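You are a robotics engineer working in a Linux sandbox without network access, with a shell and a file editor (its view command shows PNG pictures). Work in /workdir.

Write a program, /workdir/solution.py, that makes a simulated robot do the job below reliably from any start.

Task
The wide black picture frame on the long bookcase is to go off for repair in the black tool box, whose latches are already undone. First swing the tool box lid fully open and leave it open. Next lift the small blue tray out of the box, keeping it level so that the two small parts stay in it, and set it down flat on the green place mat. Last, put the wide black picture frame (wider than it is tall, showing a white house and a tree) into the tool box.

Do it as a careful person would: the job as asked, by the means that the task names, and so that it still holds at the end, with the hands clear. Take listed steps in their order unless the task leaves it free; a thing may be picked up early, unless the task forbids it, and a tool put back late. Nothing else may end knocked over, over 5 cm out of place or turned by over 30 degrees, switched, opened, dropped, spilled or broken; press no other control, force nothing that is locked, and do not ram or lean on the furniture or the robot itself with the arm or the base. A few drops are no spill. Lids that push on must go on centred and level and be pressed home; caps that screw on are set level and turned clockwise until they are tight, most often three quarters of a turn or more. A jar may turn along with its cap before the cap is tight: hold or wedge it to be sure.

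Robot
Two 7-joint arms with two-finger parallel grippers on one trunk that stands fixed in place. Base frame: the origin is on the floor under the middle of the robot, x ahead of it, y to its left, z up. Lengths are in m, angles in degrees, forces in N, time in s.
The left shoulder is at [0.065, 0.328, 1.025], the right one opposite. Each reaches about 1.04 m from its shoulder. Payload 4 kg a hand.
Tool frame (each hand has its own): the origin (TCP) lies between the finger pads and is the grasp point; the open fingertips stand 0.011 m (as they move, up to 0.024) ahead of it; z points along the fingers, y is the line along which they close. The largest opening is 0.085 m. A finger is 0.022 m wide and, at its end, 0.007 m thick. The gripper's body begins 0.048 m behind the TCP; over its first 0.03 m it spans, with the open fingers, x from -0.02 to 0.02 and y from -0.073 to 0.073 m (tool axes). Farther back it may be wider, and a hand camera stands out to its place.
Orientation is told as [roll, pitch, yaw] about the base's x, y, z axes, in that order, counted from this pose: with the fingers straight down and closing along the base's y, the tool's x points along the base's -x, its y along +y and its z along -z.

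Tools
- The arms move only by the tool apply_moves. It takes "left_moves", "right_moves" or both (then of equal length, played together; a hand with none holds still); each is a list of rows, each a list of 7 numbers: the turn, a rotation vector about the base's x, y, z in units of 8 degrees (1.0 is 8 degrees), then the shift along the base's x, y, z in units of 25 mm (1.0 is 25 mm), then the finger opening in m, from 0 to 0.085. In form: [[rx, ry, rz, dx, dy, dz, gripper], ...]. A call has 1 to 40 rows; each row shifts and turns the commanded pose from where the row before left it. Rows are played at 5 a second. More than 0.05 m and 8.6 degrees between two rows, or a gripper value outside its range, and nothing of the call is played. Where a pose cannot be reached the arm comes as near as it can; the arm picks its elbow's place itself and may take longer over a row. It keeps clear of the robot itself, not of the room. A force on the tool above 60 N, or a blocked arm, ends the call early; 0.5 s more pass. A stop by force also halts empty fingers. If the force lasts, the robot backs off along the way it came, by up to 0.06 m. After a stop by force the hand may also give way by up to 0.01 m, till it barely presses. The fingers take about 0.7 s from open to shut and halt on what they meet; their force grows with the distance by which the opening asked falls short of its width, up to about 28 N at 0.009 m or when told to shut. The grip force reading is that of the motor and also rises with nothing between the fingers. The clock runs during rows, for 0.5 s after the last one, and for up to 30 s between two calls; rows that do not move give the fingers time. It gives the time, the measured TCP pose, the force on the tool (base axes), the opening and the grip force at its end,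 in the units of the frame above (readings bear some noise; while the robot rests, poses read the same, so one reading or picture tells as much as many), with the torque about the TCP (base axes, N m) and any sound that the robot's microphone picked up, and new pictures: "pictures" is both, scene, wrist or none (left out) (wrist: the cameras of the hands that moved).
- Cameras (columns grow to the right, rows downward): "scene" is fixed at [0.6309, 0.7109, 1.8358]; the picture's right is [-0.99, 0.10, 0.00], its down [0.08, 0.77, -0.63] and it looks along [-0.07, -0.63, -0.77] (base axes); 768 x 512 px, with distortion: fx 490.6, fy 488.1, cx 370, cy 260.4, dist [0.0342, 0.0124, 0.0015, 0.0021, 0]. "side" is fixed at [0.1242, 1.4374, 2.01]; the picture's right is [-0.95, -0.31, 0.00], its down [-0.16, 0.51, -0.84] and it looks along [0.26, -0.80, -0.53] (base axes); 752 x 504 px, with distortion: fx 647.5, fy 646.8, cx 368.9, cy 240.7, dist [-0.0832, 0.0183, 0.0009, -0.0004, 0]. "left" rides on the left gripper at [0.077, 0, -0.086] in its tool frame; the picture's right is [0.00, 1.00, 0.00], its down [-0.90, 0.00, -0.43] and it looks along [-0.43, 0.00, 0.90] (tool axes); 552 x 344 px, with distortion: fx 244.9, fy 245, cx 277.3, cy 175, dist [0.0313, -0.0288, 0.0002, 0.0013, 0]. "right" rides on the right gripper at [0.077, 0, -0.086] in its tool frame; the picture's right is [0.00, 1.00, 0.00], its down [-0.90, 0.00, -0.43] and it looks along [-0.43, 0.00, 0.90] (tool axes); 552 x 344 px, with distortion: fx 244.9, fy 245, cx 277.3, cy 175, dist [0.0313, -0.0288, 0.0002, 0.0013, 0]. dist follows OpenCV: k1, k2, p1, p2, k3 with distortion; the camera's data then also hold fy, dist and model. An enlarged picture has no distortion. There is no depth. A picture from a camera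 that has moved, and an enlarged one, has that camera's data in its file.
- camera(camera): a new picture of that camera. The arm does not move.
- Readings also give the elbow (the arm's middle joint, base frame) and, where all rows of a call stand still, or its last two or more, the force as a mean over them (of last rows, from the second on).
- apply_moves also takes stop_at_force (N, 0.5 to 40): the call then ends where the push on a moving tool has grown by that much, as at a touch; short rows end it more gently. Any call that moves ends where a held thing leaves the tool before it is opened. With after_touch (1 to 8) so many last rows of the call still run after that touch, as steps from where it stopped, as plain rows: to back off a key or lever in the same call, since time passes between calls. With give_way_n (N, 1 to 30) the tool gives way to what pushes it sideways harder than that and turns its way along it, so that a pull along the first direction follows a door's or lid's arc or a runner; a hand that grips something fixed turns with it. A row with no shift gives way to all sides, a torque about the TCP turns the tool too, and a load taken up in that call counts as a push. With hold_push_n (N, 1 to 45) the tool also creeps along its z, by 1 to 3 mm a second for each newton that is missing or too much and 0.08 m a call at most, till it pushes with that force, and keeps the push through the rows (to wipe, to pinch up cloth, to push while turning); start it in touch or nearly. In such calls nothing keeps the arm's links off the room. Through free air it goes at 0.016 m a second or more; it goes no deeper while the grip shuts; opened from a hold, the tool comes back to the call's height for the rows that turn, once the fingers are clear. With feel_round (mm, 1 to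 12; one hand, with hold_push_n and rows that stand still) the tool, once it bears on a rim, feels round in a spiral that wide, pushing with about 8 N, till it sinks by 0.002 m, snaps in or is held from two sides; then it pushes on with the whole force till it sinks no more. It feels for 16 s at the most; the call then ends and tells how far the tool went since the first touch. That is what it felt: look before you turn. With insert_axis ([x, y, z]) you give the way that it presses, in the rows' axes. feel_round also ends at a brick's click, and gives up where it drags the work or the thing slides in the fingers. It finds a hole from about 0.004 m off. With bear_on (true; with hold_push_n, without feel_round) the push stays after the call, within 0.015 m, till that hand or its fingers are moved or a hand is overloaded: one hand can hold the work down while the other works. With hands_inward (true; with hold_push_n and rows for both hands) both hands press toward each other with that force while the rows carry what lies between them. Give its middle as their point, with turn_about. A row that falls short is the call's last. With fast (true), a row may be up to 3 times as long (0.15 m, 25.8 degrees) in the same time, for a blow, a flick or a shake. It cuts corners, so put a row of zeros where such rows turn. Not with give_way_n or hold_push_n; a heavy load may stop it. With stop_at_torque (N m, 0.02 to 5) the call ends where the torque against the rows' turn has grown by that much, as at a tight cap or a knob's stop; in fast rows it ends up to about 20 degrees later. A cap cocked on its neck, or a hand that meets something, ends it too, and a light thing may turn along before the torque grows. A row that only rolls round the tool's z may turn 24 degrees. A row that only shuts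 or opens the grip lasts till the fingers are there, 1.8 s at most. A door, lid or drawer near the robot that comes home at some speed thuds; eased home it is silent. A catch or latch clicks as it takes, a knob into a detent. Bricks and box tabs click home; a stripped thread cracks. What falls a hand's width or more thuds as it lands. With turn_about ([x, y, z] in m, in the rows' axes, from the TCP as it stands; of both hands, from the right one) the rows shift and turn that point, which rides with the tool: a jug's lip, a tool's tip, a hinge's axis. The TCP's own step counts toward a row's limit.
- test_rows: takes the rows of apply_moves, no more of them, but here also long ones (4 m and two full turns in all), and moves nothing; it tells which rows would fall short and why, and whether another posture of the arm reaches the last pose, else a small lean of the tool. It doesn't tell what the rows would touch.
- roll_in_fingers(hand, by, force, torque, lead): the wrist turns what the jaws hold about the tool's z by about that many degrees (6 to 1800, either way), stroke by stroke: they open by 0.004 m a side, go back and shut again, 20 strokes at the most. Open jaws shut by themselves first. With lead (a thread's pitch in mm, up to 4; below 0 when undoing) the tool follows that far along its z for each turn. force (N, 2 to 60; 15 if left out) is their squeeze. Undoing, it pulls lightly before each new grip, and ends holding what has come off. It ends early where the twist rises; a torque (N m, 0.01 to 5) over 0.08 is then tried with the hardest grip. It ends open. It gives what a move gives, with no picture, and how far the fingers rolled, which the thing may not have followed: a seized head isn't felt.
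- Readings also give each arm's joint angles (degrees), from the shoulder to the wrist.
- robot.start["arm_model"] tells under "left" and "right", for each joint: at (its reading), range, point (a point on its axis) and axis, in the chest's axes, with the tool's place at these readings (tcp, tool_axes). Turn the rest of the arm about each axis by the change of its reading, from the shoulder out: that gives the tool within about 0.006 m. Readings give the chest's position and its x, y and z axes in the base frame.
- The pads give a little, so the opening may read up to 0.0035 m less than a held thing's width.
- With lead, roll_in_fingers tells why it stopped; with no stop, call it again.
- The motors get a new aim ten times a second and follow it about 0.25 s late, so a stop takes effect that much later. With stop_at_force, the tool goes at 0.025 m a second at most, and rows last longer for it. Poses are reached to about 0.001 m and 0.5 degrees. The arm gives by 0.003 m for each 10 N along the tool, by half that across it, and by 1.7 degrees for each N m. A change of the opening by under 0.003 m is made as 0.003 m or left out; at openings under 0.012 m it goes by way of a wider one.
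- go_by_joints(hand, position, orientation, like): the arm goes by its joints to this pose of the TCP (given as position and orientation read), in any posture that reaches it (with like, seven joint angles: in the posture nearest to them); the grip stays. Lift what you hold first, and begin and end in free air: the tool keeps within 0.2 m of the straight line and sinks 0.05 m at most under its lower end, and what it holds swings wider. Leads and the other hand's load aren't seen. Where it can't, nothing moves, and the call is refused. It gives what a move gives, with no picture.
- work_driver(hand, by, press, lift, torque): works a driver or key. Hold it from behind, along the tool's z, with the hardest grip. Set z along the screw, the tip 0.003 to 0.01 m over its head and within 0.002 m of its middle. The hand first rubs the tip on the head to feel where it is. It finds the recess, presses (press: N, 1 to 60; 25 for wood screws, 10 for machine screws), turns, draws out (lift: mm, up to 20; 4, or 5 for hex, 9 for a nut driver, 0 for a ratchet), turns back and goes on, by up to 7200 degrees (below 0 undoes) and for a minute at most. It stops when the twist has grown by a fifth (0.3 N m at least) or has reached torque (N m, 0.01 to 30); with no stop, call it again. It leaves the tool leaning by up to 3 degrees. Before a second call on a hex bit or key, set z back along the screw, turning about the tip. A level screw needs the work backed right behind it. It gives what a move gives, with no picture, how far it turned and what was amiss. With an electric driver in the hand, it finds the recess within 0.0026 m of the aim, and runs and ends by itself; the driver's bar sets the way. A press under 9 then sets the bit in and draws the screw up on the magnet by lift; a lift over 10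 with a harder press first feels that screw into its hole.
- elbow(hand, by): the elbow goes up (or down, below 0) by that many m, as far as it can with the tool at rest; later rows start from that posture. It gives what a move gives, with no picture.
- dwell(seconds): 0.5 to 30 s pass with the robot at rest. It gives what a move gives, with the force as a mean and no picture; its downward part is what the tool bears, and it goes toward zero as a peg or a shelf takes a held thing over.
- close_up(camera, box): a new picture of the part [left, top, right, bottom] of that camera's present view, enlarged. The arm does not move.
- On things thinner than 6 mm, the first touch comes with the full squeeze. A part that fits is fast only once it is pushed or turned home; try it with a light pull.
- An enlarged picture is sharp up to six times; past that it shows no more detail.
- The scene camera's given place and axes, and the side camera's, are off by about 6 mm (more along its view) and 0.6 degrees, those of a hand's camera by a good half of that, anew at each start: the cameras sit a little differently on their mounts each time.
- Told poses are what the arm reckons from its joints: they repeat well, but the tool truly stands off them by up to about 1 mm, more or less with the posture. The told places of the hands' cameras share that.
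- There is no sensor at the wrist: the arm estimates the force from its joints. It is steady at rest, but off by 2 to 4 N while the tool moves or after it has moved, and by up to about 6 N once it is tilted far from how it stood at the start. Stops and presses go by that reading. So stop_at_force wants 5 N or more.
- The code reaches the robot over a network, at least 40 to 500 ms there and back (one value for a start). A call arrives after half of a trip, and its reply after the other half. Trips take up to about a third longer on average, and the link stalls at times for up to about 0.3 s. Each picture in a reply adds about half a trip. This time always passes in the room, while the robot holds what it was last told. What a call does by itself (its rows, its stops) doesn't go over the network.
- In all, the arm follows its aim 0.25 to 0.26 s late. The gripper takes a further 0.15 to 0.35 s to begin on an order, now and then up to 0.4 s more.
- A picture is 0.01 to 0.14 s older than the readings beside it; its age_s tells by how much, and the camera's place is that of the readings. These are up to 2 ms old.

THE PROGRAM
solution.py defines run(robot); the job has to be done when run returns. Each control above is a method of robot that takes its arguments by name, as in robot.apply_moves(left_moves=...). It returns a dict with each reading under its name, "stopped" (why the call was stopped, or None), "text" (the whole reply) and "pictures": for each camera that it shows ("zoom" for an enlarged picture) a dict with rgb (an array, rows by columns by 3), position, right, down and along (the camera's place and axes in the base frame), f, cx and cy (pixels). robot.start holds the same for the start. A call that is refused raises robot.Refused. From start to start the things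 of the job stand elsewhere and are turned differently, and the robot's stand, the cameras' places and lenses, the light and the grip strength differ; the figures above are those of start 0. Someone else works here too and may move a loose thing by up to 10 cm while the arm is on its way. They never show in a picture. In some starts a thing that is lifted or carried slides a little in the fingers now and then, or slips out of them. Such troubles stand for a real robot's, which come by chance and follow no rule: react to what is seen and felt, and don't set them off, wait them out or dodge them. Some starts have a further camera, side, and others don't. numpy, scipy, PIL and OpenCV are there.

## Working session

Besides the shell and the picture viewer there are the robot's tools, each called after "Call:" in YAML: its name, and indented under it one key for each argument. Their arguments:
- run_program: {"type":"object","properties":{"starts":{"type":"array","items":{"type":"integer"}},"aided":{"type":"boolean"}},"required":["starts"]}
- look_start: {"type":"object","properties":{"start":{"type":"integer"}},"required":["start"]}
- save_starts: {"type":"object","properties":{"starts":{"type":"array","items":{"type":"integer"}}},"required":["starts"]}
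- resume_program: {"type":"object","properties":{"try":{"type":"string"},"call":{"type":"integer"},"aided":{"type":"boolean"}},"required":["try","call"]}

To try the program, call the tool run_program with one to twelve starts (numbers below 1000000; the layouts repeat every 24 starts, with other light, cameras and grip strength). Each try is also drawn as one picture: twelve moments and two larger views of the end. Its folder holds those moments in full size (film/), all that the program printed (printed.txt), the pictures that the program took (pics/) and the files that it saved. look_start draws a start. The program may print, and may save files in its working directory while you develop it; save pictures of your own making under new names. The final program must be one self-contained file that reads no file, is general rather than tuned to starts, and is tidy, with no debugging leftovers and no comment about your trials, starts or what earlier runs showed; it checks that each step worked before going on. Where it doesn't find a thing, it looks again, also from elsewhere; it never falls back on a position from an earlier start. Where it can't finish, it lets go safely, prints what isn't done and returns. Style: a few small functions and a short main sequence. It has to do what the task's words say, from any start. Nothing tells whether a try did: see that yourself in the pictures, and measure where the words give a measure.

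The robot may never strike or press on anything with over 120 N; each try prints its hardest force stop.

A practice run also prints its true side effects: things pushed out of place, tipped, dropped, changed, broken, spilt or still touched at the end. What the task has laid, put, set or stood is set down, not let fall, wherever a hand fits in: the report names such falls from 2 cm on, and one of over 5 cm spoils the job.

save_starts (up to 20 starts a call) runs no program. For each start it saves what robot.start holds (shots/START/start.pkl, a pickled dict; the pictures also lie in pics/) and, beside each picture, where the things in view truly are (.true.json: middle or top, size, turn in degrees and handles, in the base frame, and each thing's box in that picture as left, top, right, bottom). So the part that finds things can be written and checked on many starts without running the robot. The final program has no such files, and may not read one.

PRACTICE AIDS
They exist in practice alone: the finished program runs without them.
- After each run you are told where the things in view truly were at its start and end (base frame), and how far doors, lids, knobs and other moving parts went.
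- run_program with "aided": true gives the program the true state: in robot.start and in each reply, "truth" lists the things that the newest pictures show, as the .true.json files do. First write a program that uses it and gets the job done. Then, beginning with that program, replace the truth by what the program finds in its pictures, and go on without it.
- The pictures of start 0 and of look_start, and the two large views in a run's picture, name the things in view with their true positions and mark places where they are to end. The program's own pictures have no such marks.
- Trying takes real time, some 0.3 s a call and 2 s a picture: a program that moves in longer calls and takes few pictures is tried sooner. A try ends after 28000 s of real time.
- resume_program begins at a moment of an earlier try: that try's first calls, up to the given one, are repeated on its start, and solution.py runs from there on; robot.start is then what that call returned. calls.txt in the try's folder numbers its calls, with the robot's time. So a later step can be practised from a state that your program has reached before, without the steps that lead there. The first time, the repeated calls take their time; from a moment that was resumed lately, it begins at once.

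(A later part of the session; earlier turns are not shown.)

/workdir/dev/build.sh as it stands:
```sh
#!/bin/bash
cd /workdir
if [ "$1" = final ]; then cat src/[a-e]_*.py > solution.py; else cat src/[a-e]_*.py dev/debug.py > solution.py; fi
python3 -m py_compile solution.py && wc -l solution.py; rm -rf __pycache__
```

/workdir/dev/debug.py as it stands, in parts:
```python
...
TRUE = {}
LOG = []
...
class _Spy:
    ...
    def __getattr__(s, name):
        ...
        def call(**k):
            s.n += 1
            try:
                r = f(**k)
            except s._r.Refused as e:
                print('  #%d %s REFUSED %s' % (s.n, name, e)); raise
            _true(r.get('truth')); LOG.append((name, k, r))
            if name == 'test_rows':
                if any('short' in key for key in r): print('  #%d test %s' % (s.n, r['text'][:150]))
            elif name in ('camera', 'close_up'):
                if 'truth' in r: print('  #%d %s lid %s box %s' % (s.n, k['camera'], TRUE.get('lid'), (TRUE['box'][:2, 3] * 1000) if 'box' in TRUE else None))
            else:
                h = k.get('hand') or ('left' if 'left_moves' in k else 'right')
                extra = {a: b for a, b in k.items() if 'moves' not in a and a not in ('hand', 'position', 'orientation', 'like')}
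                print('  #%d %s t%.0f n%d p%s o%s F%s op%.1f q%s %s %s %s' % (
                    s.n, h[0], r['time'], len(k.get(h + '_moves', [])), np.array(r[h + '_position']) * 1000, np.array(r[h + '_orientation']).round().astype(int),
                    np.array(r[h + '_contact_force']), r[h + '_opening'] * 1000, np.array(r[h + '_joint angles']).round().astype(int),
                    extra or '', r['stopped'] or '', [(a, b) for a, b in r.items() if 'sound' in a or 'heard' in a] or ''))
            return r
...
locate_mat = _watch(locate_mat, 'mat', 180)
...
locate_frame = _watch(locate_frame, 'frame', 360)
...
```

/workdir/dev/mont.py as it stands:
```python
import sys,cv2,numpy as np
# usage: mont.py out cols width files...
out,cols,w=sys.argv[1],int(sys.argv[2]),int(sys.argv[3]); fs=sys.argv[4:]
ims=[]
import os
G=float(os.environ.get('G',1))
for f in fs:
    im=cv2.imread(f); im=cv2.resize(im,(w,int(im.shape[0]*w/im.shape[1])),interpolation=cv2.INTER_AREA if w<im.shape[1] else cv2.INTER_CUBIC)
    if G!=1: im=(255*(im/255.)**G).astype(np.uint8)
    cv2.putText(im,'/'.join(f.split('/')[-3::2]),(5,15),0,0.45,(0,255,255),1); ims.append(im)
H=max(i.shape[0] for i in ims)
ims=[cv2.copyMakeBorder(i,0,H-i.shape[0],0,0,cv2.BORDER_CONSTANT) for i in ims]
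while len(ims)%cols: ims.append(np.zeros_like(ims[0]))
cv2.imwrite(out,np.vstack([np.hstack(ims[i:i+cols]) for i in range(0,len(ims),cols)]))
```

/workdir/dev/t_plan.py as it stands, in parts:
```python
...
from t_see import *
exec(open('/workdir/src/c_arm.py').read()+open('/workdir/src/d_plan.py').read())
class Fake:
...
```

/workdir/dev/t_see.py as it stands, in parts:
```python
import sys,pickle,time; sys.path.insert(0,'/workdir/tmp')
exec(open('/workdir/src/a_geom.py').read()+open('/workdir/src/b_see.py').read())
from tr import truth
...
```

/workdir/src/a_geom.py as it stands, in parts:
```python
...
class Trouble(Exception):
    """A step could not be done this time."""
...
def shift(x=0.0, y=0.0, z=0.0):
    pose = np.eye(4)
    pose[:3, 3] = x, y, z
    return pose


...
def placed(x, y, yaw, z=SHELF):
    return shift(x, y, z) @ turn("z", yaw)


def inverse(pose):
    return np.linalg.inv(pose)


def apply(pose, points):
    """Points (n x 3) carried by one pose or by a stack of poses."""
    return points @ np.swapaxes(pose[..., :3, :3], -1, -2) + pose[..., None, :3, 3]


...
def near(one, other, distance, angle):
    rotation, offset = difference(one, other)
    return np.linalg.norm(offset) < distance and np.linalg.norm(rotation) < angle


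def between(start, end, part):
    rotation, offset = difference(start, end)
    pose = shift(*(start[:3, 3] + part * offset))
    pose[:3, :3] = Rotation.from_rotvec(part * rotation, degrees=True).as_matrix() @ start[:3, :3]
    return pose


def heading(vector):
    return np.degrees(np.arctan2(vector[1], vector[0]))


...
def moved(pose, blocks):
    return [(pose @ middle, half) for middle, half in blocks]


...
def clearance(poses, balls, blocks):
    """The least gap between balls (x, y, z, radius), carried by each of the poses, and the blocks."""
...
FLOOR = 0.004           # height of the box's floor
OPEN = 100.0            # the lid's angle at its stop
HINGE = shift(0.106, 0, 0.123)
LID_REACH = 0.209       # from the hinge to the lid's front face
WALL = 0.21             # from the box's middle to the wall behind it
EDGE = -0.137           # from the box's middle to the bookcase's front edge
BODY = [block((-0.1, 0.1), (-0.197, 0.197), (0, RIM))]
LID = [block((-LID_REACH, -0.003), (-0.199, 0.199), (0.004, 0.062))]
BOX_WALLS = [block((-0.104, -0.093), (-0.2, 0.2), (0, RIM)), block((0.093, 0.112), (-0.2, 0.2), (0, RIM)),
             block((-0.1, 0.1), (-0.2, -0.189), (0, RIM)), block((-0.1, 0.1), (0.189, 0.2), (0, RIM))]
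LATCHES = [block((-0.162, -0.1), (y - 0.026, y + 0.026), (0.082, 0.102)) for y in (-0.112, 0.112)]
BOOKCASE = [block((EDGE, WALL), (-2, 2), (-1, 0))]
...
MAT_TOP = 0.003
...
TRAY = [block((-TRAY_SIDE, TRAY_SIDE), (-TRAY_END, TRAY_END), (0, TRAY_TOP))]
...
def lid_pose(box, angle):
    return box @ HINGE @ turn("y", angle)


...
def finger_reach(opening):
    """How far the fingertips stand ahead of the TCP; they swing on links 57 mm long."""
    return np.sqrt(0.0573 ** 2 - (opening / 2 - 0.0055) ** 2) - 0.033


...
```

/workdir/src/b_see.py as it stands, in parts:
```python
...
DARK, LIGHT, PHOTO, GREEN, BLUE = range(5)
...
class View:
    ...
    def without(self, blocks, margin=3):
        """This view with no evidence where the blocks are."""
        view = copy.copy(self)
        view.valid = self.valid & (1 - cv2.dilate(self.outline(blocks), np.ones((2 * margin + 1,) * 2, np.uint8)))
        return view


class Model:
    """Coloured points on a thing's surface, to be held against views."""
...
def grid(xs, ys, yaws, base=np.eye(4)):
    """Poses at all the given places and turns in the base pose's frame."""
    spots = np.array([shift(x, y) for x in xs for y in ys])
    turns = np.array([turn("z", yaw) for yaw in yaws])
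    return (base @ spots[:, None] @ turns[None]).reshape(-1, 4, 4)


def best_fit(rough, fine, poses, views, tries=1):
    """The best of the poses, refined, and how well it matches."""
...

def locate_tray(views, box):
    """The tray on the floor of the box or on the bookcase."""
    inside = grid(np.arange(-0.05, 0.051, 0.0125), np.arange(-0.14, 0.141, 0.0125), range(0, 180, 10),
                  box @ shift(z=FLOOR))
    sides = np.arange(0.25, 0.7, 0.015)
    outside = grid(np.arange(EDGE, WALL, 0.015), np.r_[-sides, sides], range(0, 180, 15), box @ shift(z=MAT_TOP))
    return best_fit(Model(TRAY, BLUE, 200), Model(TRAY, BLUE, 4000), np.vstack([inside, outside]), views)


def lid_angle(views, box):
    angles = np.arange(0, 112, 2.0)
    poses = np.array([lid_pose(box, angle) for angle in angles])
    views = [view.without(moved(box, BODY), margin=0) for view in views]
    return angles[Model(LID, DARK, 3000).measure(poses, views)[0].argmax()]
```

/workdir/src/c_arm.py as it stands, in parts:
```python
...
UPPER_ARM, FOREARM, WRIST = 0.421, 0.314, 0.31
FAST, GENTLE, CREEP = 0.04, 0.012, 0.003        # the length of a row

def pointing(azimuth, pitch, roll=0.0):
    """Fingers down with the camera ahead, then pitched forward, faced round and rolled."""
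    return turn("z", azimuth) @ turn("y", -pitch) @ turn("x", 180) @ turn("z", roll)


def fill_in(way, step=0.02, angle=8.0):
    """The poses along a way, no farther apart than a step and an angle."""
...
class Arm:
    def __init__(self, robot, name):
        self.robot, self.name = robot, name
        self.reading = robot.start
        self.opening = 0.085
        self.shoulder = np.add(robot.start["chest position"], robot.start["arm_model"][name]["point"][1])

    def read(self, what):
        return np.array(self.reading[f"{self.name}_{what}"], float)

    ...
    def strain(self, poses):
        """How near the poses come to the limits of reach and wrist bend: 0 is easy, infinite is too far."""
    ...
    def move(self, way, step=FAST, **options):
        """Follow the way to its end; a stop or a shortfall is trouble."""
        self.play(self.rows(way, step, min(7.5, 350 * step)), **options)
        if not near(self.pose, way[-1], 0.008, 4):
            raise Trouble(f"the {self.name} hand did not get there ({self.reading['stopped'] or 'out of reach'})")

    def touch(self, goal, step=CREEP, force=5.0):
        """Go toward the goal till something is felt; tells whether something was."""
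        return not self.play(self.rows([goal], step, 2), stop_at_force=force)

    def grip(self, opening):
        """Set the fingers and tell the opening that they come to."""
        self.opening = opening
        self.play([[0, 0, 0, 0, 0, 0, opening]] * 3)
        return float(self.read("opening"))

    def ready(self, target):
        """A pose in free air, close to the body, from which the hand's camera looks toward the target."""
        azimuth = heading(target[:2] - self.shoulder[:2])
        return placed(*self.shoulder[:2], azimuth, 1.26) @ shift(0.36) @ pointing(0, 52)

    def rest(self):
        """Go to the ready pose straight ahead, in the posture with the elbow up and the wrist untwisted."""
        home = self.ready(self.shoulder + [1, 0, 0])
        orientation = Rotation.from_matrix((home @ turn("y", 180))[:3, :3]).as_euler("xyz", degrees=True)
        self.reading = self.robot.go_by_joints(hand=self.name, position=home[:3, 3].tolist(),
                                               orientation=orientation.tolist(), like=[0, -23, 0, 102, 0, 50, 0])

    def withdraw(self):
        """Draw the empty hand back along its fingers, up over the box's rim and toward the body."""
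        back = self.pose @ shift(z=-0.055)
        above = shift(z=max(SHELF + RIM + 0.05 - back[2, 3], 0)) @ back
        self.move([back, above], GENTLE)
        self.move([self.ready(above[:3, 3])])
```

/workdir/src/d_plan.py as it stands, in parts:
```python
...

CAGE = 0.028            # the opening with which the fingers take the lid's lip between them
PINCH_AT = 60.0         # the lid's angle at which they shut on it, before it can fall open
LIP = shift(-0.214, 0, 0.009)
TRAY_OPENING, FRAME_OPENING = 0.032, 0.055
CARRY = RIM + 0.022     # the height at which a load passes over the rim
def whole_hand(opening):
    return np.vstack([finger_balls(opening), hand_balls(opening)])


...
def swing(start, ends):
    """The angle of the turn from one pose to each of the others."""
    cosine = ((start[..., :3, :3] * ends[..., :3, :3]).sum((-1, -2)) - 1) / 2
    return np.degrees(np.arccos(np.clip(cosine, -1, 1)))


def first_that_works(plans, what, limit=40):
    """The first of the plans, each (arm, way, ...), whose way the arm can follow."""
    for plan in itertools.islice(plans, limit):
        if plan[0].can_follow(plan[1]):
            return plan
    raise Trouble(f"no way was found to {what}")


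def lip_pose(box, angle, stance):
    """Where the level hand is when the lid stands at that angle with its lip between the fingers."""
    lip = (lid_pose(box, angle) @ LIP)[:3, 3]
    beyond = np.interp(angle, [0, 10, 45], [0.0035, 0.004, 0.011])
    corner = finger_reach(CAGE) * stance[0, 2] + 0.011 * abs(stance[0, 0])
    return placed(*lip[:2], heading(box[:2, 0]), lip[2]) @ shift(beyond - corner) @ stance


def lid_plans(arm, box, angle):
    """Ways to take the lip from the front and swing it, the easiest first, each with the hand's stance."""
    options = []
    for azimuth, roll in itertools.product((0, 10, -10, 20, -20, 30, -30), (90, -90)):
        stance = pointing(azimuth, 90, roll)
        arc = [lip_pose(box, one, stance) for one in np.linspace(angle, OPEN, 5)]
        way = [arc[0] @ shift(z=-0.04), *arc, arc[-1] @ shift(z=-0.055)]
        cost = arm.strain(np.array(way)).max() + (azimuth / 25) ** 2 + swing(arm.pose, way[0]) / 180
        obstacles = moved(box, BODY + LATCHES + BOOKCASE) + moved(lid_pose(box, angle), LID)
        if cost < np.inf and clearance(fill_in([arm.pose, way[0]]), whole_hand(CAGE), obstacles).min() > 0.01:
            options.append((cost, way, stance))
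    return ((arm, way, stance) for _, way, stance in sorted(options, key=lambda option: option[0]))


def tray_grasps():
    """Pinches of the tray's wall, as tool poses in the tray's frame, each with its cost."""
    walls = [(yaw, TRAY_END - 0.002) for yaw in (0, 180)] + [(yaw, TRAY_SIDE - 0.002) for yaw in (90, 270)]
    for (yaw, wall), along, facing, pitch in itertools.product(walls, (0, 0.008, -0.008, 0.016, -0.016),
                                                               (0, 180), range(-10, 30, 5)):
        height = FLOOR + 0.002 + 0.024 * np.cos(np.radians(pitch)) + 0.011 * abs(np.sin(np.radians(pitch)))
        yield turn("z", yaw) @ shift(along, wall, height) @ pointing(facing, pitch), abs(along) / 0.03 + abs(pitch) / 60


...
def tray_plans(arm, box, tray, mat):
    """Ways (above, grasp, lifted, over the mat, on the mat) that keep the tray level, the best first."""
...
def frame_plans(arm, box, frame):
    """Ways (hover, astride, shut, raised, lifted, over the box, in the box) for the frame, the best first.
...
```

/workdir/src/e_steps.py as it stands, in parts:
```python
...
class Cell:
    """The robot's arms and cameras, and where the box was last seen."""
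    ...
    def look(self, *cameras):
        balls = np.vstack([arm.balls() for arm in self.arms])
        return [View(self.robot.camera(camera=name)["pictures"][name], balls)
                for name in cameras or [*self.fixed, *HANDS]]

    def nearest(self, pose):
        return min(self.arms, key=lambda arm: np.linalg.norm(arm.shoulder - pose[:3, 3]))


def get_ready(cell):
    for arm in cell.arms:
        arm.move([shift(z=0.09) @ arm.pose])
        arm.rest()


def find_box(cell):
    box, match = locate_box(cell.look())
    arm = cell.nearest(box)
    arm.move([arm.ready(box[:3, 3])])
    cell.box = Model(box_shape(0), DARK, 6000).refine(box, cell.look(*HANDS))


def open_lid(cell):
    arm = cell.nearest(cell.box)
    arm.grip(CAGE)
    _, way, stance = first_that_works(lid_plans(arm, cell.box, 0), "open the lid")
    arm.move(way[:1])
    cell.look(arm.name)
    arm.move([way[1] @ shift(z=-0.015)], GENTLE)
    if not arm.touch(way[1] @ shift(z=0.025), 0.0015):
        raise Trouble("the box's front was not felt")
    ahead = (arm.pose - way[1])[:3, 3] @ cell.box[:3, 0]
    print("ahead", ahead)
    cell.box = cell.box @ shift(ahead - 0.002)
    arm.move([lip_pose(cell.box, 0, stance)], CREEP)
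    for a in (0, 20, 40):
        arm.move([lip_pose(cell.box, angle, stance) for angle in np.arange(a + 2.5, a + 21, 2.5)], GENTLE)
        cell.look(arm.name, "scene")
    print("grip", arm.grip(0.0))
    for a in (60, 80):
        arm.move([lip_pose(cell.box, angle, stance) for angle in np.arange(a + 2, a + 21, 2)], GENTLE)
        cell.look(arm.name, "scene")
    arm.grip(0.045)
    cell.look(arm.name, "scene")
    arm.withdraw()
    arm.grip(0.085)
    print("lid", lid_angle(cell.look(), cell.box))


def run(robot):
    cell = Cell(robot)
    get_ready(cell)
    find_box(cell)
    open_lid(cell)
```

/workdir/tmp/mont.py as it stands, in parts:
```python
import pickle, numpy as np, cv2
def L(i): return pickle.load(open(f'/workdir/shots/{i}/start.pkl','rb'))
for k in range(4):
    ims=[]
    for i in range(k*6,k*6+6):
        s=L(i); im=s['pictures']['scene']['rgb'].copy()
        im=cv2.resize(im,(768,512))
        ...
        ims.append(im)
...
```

View /workdir/tmp/h2.png

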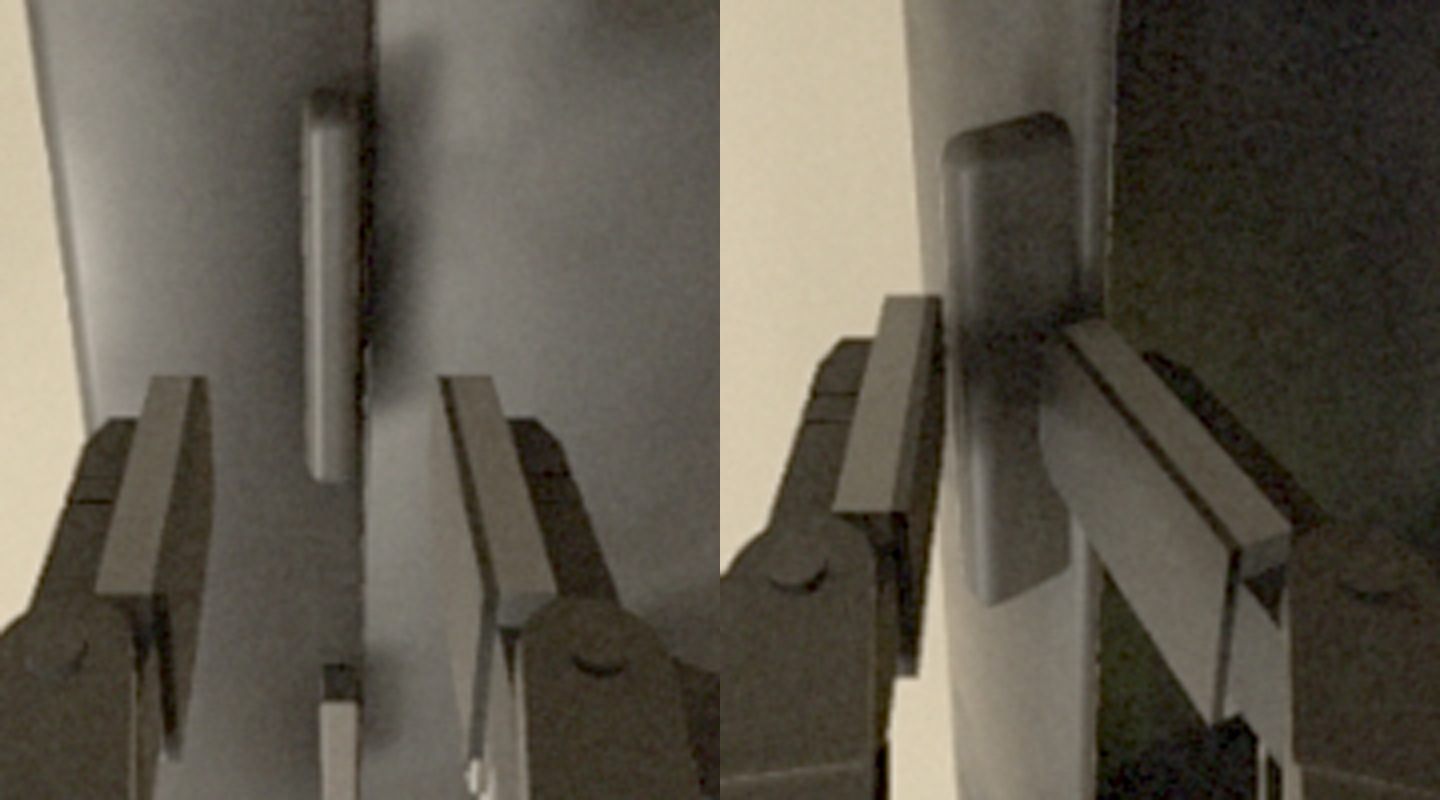

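```bash
cd /workdir && python3 - <<'EOF'
import re
p='src/d_plan.py'; s=open(p).read()
a=s.index('CAGE = 0.028'); b=s.index('TRAY_OPENING, FRAME_OPENING')
s=s[:a]+'''LIP, LIP_WIDTH = shift(-0.22, 0, 0.007), 0.07       # the tab on the lid's front, in the hinge's frame
'''+s[b:]
a=s.index('def lip_pose'); b=s.index('def tray_grasps')
s=s[:a]+'''def lip_pose(box, angle, stance):
    """Where the hand is when it has the lip's two ends between the lower corners of its pads."""
    lip = (lid_pose(box, angle) @ LIP)[:3, 3]
    corner = shift(-0.005 * np.sign(stance[2, 0]), 0, finger_reach(LIP_WIDTH) - 0.006)
    return placed(*lip[:2], heading(box[:2, 0]), lip[2]) @ stance @ inverse(corner)


def lid_plans(arm, box, angle):
    """Ways to take the lip and swing it, the easiest first. The lip pivots, so the hand keeps its stance."""
    options = []
    for pitch, roll in itertools.product((90, 83, 76), (0, 180)):
        stance = pointing(0, pitch, roll)
        arc = [lip_pose(box, one, stance) for one in np.linspace(angle, OPEN, 5)]
        way = [arc[0] @ shift(z=-0.035), *arc, arc[-1] @ shift(z=-0.055)]
        cost = arm.strain(np.array(way)).max() + (90 - pitch) / 40 + swing(arm.pose, way[0]) / 180
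        obstacles = moved(box, BODY + LATCHES + BOOKCASE) + moved(lid_pose(box, angle), LID)
        if cost < np.inf and clearance(fill_in([arm.pose, way[0]]), whole_hand(WIDE), obstacles).min() > 0.005:
            options.append((cost, way, stance))
    return ((arm, way, stance) for _, way, stance in sorted(options, key=lambda option: option[0]))


'''+s[b:]
s=s.replace('TRAY_OPENING, FRAME_OPENING = 0.032, 0.055','TRAY_OPENING, FRAME_OPENING = 0.032, 0.055')
open(p,'w').write(s)
p='src/c_arm.py'; s=open(p).read()
s=s.replace("FAST, GENTLE, CREEP = 0.04, 0.012, 0.003        # the length of a row","FAST, GENTLE, CREEP = 0.04, 0.012, 0.002        # the length of a row\nWIDE = 0.085")
s=s.replace("self.opening = 0.085","self.opening = WIDE")
open(p,'w').write(s)
p='src/e_steps.py'; s=open(p).read()
a=s.index('def open_lid'); b=s.index('def run(')
s=s[:a]+'''def open_lid(cell):
    arm = cell.nearest(cell.box)
    _, way, stance = first_that_works(lid_plans(arm, cell.box, 0), "open the lid")
    arm.move(way[:1])
    cell.look(arm.name)
    arm.move([way[1] @ shift(z=-0.005)], GENTLE)
    if not arm.touch(way[1] @ shift(z=0.025)):
        raise Trouble("the box's front was not felt")
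    cell.look(arm.name)
    tips = apply(inverse(cell.box) @ arm.pose, np.array([(x, 0, finger_reach(WIDE)) for x in (-0.011, 0.011)]))
    cell.box = cell.box @ shift(tips[:, 0].max() - HINGE[0, 3] + LID_REACH)
    arm.move([lip_pose(cell.box, 0, stance)], CREEP)
    print("grip", arm.grip(0.0))
    cell.look(arm.name)
    for a in (0, 20, 40, 60, 80):
        arm.move([lip_pose(cell.box, angle, stance) for angle in np.arange(a + 2.5, a + 21, 2.5)], GENTLE)
        cell.look(arm.name)
    arm.grip(WIDE)
    cell.look(arm.name, "scene")
    arm.withdraw()
    print("lid", lid_angle(cell.look(), cell.box))


'''+s[b:]
open(p,'w').write(s)
EOF
sed -i "s/print('\\\\n' \* 30 + 'end')/print('\\\\n' * 3 + ' ' * 4000 + 'end')/" dev/debug.py; tail -3 dev/debug.py; dev/build.sh
```

```text
    finally:
        pickle.dump(LOG, open('log.pkl', 'wb'))
    print('\n' * 3 + ' ' * 4000 + 'end')
766 solution.py
```

Call:
run_program:
  starts: [0]
  aided: true

```text
start 0: the program ran to its end; ended at 59 s after 39 calls; force stops 0; side effects: none; picture: runs/009_start0/film.png
truly, at the start (base frame, m): tool box lid middle [0.677, 0.01, 1.095], turned to -0.0 degrees (shut 0.0, open 100.0); cork place mat middle [0.68, 0.34, 0.931], turned -90.0 degrees; picture frame middle [0.627, -0.374, 1.002], turned 37.0 degrees; tool box left latch middle [0.547, 0.122, 1.02], turned to 90.0 degrees (shut 0.0, open 90.0); tool box right latch middle [0.547, -0.102, 1.02], turned to 90.0 degrees (shut 0.0, open 90.0); picture frame middle [0.675, 0.549, 0.99], turned -104.0 degrees; disc case middle [0.627, 0.327, 0.812], turned -90.0 degrees; disc case middle [0.63, 0.351, 0.812], turned -90.0 degrees; disc case middle [0.628, 0.291, 0.812], turned -90.0 degrees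; disc case middle [0.635, 0.339, 0.812], turned -90.0 degrees; disc case middle [0.633, 0.303, 0.812], turned -90.0 degrees; disc case middle [0.635, 0.315, 0.812], turned -90.0 degrees; disc case middle [0.632, 0.267, 0.812], turned -90.0 degrees; disc case middle [0.636, 0.279, 0.812], turned -90.0 degrees; disc case middle [0.629, 0.255, 0.812], turned -90.0 degrees; disc case middle [0.631, 0.243, 0.812], turned -90.0 degrees
truly, at the end (base frame, m): tool box lid middle [0.847, 0.015, 1.153], turned to 100.0 degrees (shut 0.0, open 100.0); label dish middle [0.682, 0.011, 0.944], turned -89.0 degrees; cork place mat middle [0.68, 0.34, 0.931], turned -90.0 degrees; picture frame middle [0.627, -0.374, 1.002], turned 37.0 degrees; gig box top [0.682, 0.011, 0.934], turned -89.0 degrees; tool box left latch middle [0.547, 0.12, 1.02], turned to 90.0 degrees (shut 0.0, open 90.0); tool box right latch middle [0.551, -0.104, 1.02], turned to 90.0 degrees (shut 0.0, open 90.0); tool box middle [0.68, 0.011, 0.994], turned -89.0 degrees
truly, parts that move: tool box lid turns from 0 (shut) to 100 (open) degrees: -0 at the start, -0 to 100 on the way, 100 at the end; tool box left latch turns from 0 (shut) to 90 (open) degrees: 90 at the start, 90 to 90 on the way, 90 at the end; tool box right latch turns from 0 (shut) to 90 (open) degrees: 90 at the start, 90 to 90 on the way, 90 at the end
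                                                                                                                                                                                                                                                                                                                                                                                                                                                                                                                                                                                                                                                                                                                                                                                                                                                                                                                                                                                                                                                                                                                                                                                                                                                                                                                                                                                                                                                                                                                                                                                                                                                                                                                                                                                                                                                                                                                                                                                                                                                                                                                                                                                                                                                                                                                                                                                                                                                                                                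                                                                                                end
```

```bash
cd /workdir && sed -n 13,60p runs/009_start0/printed.txt | cut -c1-260; f=(runs/009_start0/pics/*_left.png); G=0.6 python3 dev/mont.py tmp/h3.png 3 520 ${f[@]:3:10} $(ls runs/009_start0/pics/*_scene.png | tail -2)
```

```text
 * cell box at [674.   9. 930.] yaw 1.0 ERR [-6.5 -1.5  0.   1. ]
  #13 l t29 n8 p[ 514.9    7.3 1064.6] o[  69   90 -110] F[3.3 2.3 0.5] op85.2 q[  63   37   -4  123  112   84 -161]   
  #14 left lid -0.0 box [680.  10.]
  #15 l t31 n3 p[ 543.6    4.8 1065.4] o[-80  90 101] F[ 2.1  2.6 -0.3] op85.2 q[  60   38   -3  120  116   82 -160]   
  #16 l t34 n16 p[ 564.9    5.6 1065.6] o[-61  90 120] F[2.1 2.9 1.3] op85.5 q[  58   38   -2  119  118   80 -159] {'stop_at_force': 5.0} stopped in row 14 (left hand): the force on the tool changed by as much as was asked; the commanded pose now lies on the r
  #17 left lid -0.0 box [680.  10.]
 * cell box at [679.   9. 930.] yaw 1.0 ERR [-1.4 -1.4  0.   1. ]
  #18 l t36 n6 p[ 554.9    6.3 1065.5] o[-59  90 122] F[4.6 2.1 1.8] op85.2 q[  59   38   -3  120  117   81 -159]   
  #19 l t38 n3 p[ 555.     8.2 1065.2] o[-104   90   78] F[1.9 4.8 1.6] op69.9 q[  59   38   -3  119  116   81 -159]   
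grip 0.0699
  #20 left lid -0.0 box [681.   9.]
  #21 l t40 n8 p[ 570.3    5.5 1139.2] o[-34  90 146] F[ 3.8  3.7 -1.5] op69.9 q[  56   28   -3  116  116   73 -147]   
  #22 left lid 19.8 box [681.    6.9]
  #23 l t43 n8 p[ 610.2    5.4 1204.8] o[  25   90 -154] F[ 3.9 -1.4 -2.8] op69.9 q[  52   24   -2  107  115   64 -136]   
  #24 left lid 40.1 box [681.    6.9]
  #25 l t45 n8 p[ 669.5    7.2 1251.6] o[  16   90 -164] F[ 4.3 -1.3 -3.2] op69.9 q[  48   24    1   96  114   54 -128]   
  #26 left lid 60.1 box [681.    7.9]
  #27 l t47 n8 p[ 743.6    9.3 1275.5] o[177  90  -2] F[ 2.5 -2.5 -2.2] op69.9 q[  42   29    2   83  112   46 -122]   
  #28 left lid 80.5 box [681.    9.9]
  #29 l t50 n8 p[ 819.2   12.9 1273.2] o[157  90 -22] F[ 2.3 -1.1 -3.7] op69.9 q[  37   37    3   70  110   39 -117]   
  #30 left lid 100.0 box [682.   10.9]
  #31 l t52 n3 p[ 819.4   13.2 1273.1] o[158  90 -21] F[3.8 2.3 1.4] op85.2 q[  37   37    3   70  110   39 -117]   
  #32 left lid 100.0 box [682.   10.9]
  #33 scene lid 100.0 box [682.   10.9]
  #34 l t54 n6 p[ 764.5   13.8 1275. ] o[159  90 -20] F[4.7 1.6 1. ] op85.2 q[  40   31    2   80  112   44 -121]   
  #35 l t58 n11 p[ 393.9  179.6 1259.4] o[  0  52 156] F[2.9 0.3 1.9] op85.2 q[ 64 -30  15 108  32  54 -31]   
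  #36 scene lid 100.0 box [682.   10.9]
  #37 side lid 100.0 box [682.   10.9]
  #38 left lid 100.0 box [682.   10.9]
  #39 right lid 100.0 box [682.   10.9]
lid 104.0



                                                                                                                                                                                                                                                                    
```

View /workdir/tmp/h3.png

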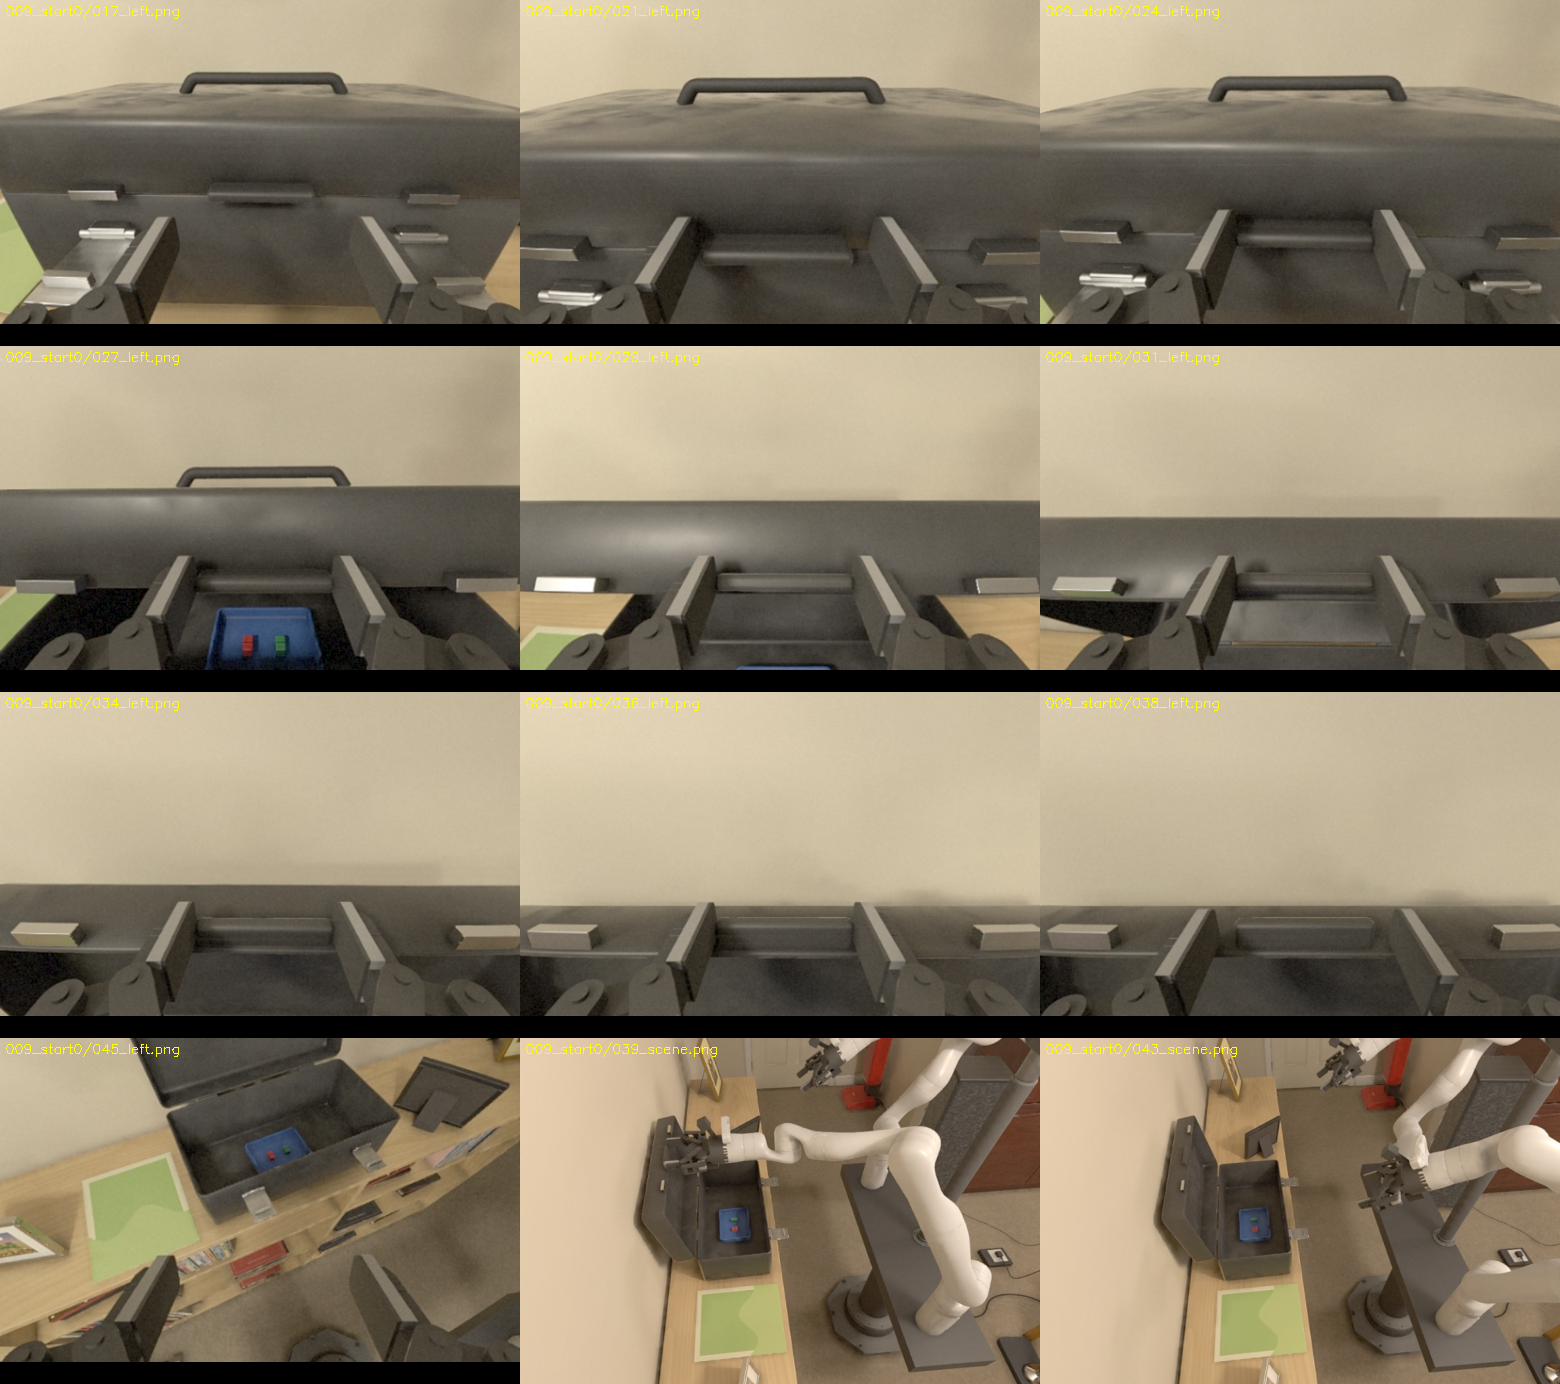

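```bash
cd /workdir && python3 - <<'EOF'
p='src/b_see.py'; s=open(p).read()
a=s.index('def locate_tray'); b=s.index('def lid_angle')
s=s[:a]+'''def over_rim(view, box):
    """The view without those walls of the box that hide its inside."""
    x, y = (inverse(box) @ view.pose)[:2, 3]
    return view.without(moved(box, itertools.compress(BOX_WALLS, (x < -0.1, x > 0.1, y < -0.2, y > 0.2))))


def locate_tray(views, box):
    """The tray on the floor of the box or on the bookcase."""
    inside = grid(np.arange(-0.05, 0.051, 0.0125), np.arange(-0.14, 0.141, 0.0125), range(0, 180, 10),
                  box @ shift(z=FLOOR))
    sides = np.arange(0.25, 0.7, 0.015)
    outside = grid(np.arange(EDGE, WALL, 0.015), np.r_[-sides, sides], range(0, 180, 15), box @ shift(z=MAT_TOP))
    return best_fit(Model(TRAY, BLUE, 200), Model(TRAY, BLUE, 4000), np.vstack([inside, outside]),
                    [over_rim(view, box) for view in views])


'''+s[b:]
open(p,'w').write(s)

p='src/e_steps.py'; s=open(p).read()
a=s.index('def open_lid')
s=s[:a]+'''def open_lid(cell):
    arm = cell.nearest(cell.box)
    _, way, stance = first_that_works(lid_plans(arm, cell.box, 0), "open the lid")
    arm.move(way[:1])
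    cell.look(arm.name)
    arm.move([way[1] @ shift(z=-0.005)], GENTLE)
    if not arm.touch(way[1] @ shift(z=0.025)):
        raise Trouble("the box's front was not felt")
    tips = apply(inverse(cell.box) @ arm.pose, np.array([(x, 0, finger_reach(WIDE)) for x in (-0.011, 0.011)]))
    cell.box = cell.box @ shift(tips[:, 0].max() - HINGE[0, 3] + LID_REACH)
    arm.move([lip_pose(cell.box, 0, stance)], CREEP)
    if arm.grip(LIP_WIDTH - 0.01) < LIP_WIDTH - 0.005:
        raise Trouble("the lid's lip was missed")
    arm.move([lip_pose(cell.box, angle, stance) for angle in np.arange(2.5, OPEN + 1, 2.5)], GENTLE)
    arm.grip(WIDE)
    arm.withdraw()
    arm.rest()
    print("lid", lid_angle(cell.look(), cell.box))


def approach(cell, arm, locate, plans, what):
    """Go to the start of a plan, and look and plan again from there till the plan stays the same."""
    for attempt in range(6):
        pose = locate(cell.look())
        _, way, grasp = first_that_works(plans(pose), what)
        arrived = attempt and near(arm.pose, way[0], 0.02, 12)
        arm.move(way[:1])
        if arrived:
            return pose, way, grasp
    raise Trouble(f"no steady plan was found to {what}")


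def move_tray(cell):
    box = cell.box
    mat, _ = locate_mat(cell.look(), box)
    arm = cell.nearest(between(box, mat, 0.3))
    arm.move([arm.ready(box[:3, 3])])
    arm.grip(TRAY_OPENING)
    tray, way, grasp = approach(cell, arm, lambda views: locate_tray(views, box)[0],
                                lambda tray: tray_plans(arm, box, tray, mat), "take the tray")
    arm.move(way[1:2], GENTLE)
    cell.look(arm.name)
    print("grip", arm.grip(0.0))
    arm.move([between(way[1], way[2], 0.15)], CREEP)
    cell.look(arm.name)
    arm.move(way[2:3], GENTLE)
    cell.look(arm.name)
    arm.move(way[3:4], GENTLE)
    locate_mat(cell.look(), box)
    arm.move([shift(z=0.02) @ way[4]], GENTLE)
    cell.look(arm.name)
    print("touch", arm.touch(shift(z=-0.008) @ way[4]), (arm.pose - way[4])[2, 3])
    arm.grip(TRAY_OPENING)
    arm.withdraw()
    arm.grip(WIDE)
    arm.rest()
    locate_tray(cell.look(), box)


def stow_frame(cell):
    box = cell.box
    frame, _ = locate_frame(cell.look(), box, OPEN)
    arm = cell.nearest(frame)
    arm.move([arm.ready(frame[:3, 3])])
    arm.grip(FRAME_OPENING)
    frame, way, grasp = approach(cell, arm, lambda views: locate_frame(views, box, OPEN)[0],
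                                 lambda frame: frame_plans(arm, box, frame), "take the frame")
    arm.move(way[1:2], GENTLE)
    cell.look(arm.name)
    arm.move(way[2:3], CREEP)
    print("grip", arm.grip(0.0))
    arm.move(way[3:4], CREEP)
    cell.look(arm.name)
    arm.move(way[4:5], GENTLE)
    cell.look(arm.name)
    arm.move(way[5:6], GENTLE)
    cell.look()
    arm.move([shift(z=0.025) @ way[6]], GENTLE)
    cell.look(arm.name)
    print("touch", arm.touch(shift(z=-0.008) @ way[6]), (arm.pose - way[6])[2, 3])
    arm.grip(FRAME_OPENING)
    arm.withdraw()
    cell.look()
    arm.rest()


def run(robot):
    cell = Cell(robot)
    get_ready(cell)
    find_box(cell)
    open_lid(cell)
    move_tray(cell)
    stow_frame(cell)
'''
open(p,'w').write(s)
p='dev/debug.py'; s=open(p).read()
s=s.replace("print('\\n' * 3 + ' ' * 4000 + 'end')","print('\\n' * 3000 + 'end')")
s=s.replace("""if 'truth' in r: print('  #%d %s lid %s box %s' % (s.n, k['camera'], TRUE.get('lid'), (TRUE['box'][:2, 3] * 1000) if 'box' in TRUE else None))""",
"""if 'truth' in r and LOG[-2][0] != 'camera': print('  #%d look' % s.n, [(t['name'][:9], t['centre'], t.get('tilt', t.get('now'))) for t in r['truth'] if t['name'] in ('label dish', 'tool box lid') or t['name'] == 'picture frame' and abs(t['size'][0] - 0.172) < .002])""")
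s=s.replace("extra or '', r['stopped'] or '',","extra or '', (r['stopped'] or '')[:70],")
open(p,'w').write(s)
EOF
dev/build.sh
```

```text
838 solution.py
```

Call:
run_program:
  starts: [0]
  aided: true

```text
start 0: the program ran to its end; ended at 180 s after 111 calls; force stops 0; side effects: none; picture: runs/010_start0/film.png
truly, at the start (base frame, m): tool box lid middle [0.677, 0.01, 1.095], turned to -0.0 degrees (shut 0.0, open 100.0); cork place mat middle [0.68, 0.34, 0.931], turned -90.0 degrees; picture frame middle [0.627, -0.374, 1.002], turned 37.0 degrees; tool box left latch middle [0.547, 0.122, 1.02], turned to 90.0 degrees (shut 0.0, open 90.0); tool box right latch middle [0.547, -0.102, 1.02], turned to 90.0 degrees (shut 0.0, open 90.0); picture frame middle [0.675, 0.549, 0.99], turned -104.0 degrees; disc case middle [0.627, 0.327, 0.812], turned -90.0 degrees; disc case middle [0.63, 0.351, 0.812], turned -90.0 degrees; disc case middle [0.628, 0.291, 0.812], turned -90.0 degrees; disc case middle [0.635, 0.339, 0.812], turned -90.0 degrees; disc case middle [0.633, 0.303, 0.812], turned -90.0 degrees; disc case middle [0.635, 0.315, 0.812], turned -90.0 degrees; disc case middle [0.632, 0.267, 0.812], turned -90.0 degrees; disc case middle [0.636, 0.279, 0.812], turned -90.0 degrees; disc case middle [0.629, 0.255, 0.812], turned -90.0 degrees; disc case middle [0.631, 0.243, 0.812], turned -90.0 degrees
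truly, at the end (base frame, m): tool box lid middle [0.85, 0.013, 1.153], turned to 100.0 degrees (shut 0.0, open 100.0); label dish middle [0.672, 0.344, 0.943], turned -14.0 degrees; cork place mat middle [0.68, 0.34, 0.931], turned -90.0 degrees; picture frame middle [0.681, -0.048, 1.006], turned 71.0 degrees; gig box top [0.684, 0.01, 0.934], turned -89.0 degrees; tool box left latch middle [0.55, 0.12, 1.02], turned to 90.0 degrees (shut 0.0, open 90.0); tool box right latch middle [0.553, -0.104, 1.02], turned to 90.0 degrees (shut 0.0, open 90.0); fader cap middle [0.652, 0.349, 0.943], turned -14.0 degrees; fader cap middle [0.691, 0.34, 0.943], turned -14.0 degrees; picture frame middle [0.675, 0.549, 0.99], turned -104.0 degrees
truly, parts that move: tool box lid turns from 0 (shut) to 100 (open) degrees: -0 at the start, -0 to 100 on the way, 100 at the end; tool box left latch turns from 0 (shut) to 90 (open) degrees: 90 at the start, 90 to 90 on the way, 90 at the end; tool box right latch turns from 0 (shut) to 90 (open) degrees: 90 at the start, 90 to 90 on the way, 90 at the end


































































































































































































































































































































































































































































































































































































































































































































































































































































































































































































































































































































































































































































































































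





























































































































































































































































































































































































































































































































































































































































































































































































































































































































































































































































































































































































































































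end
```

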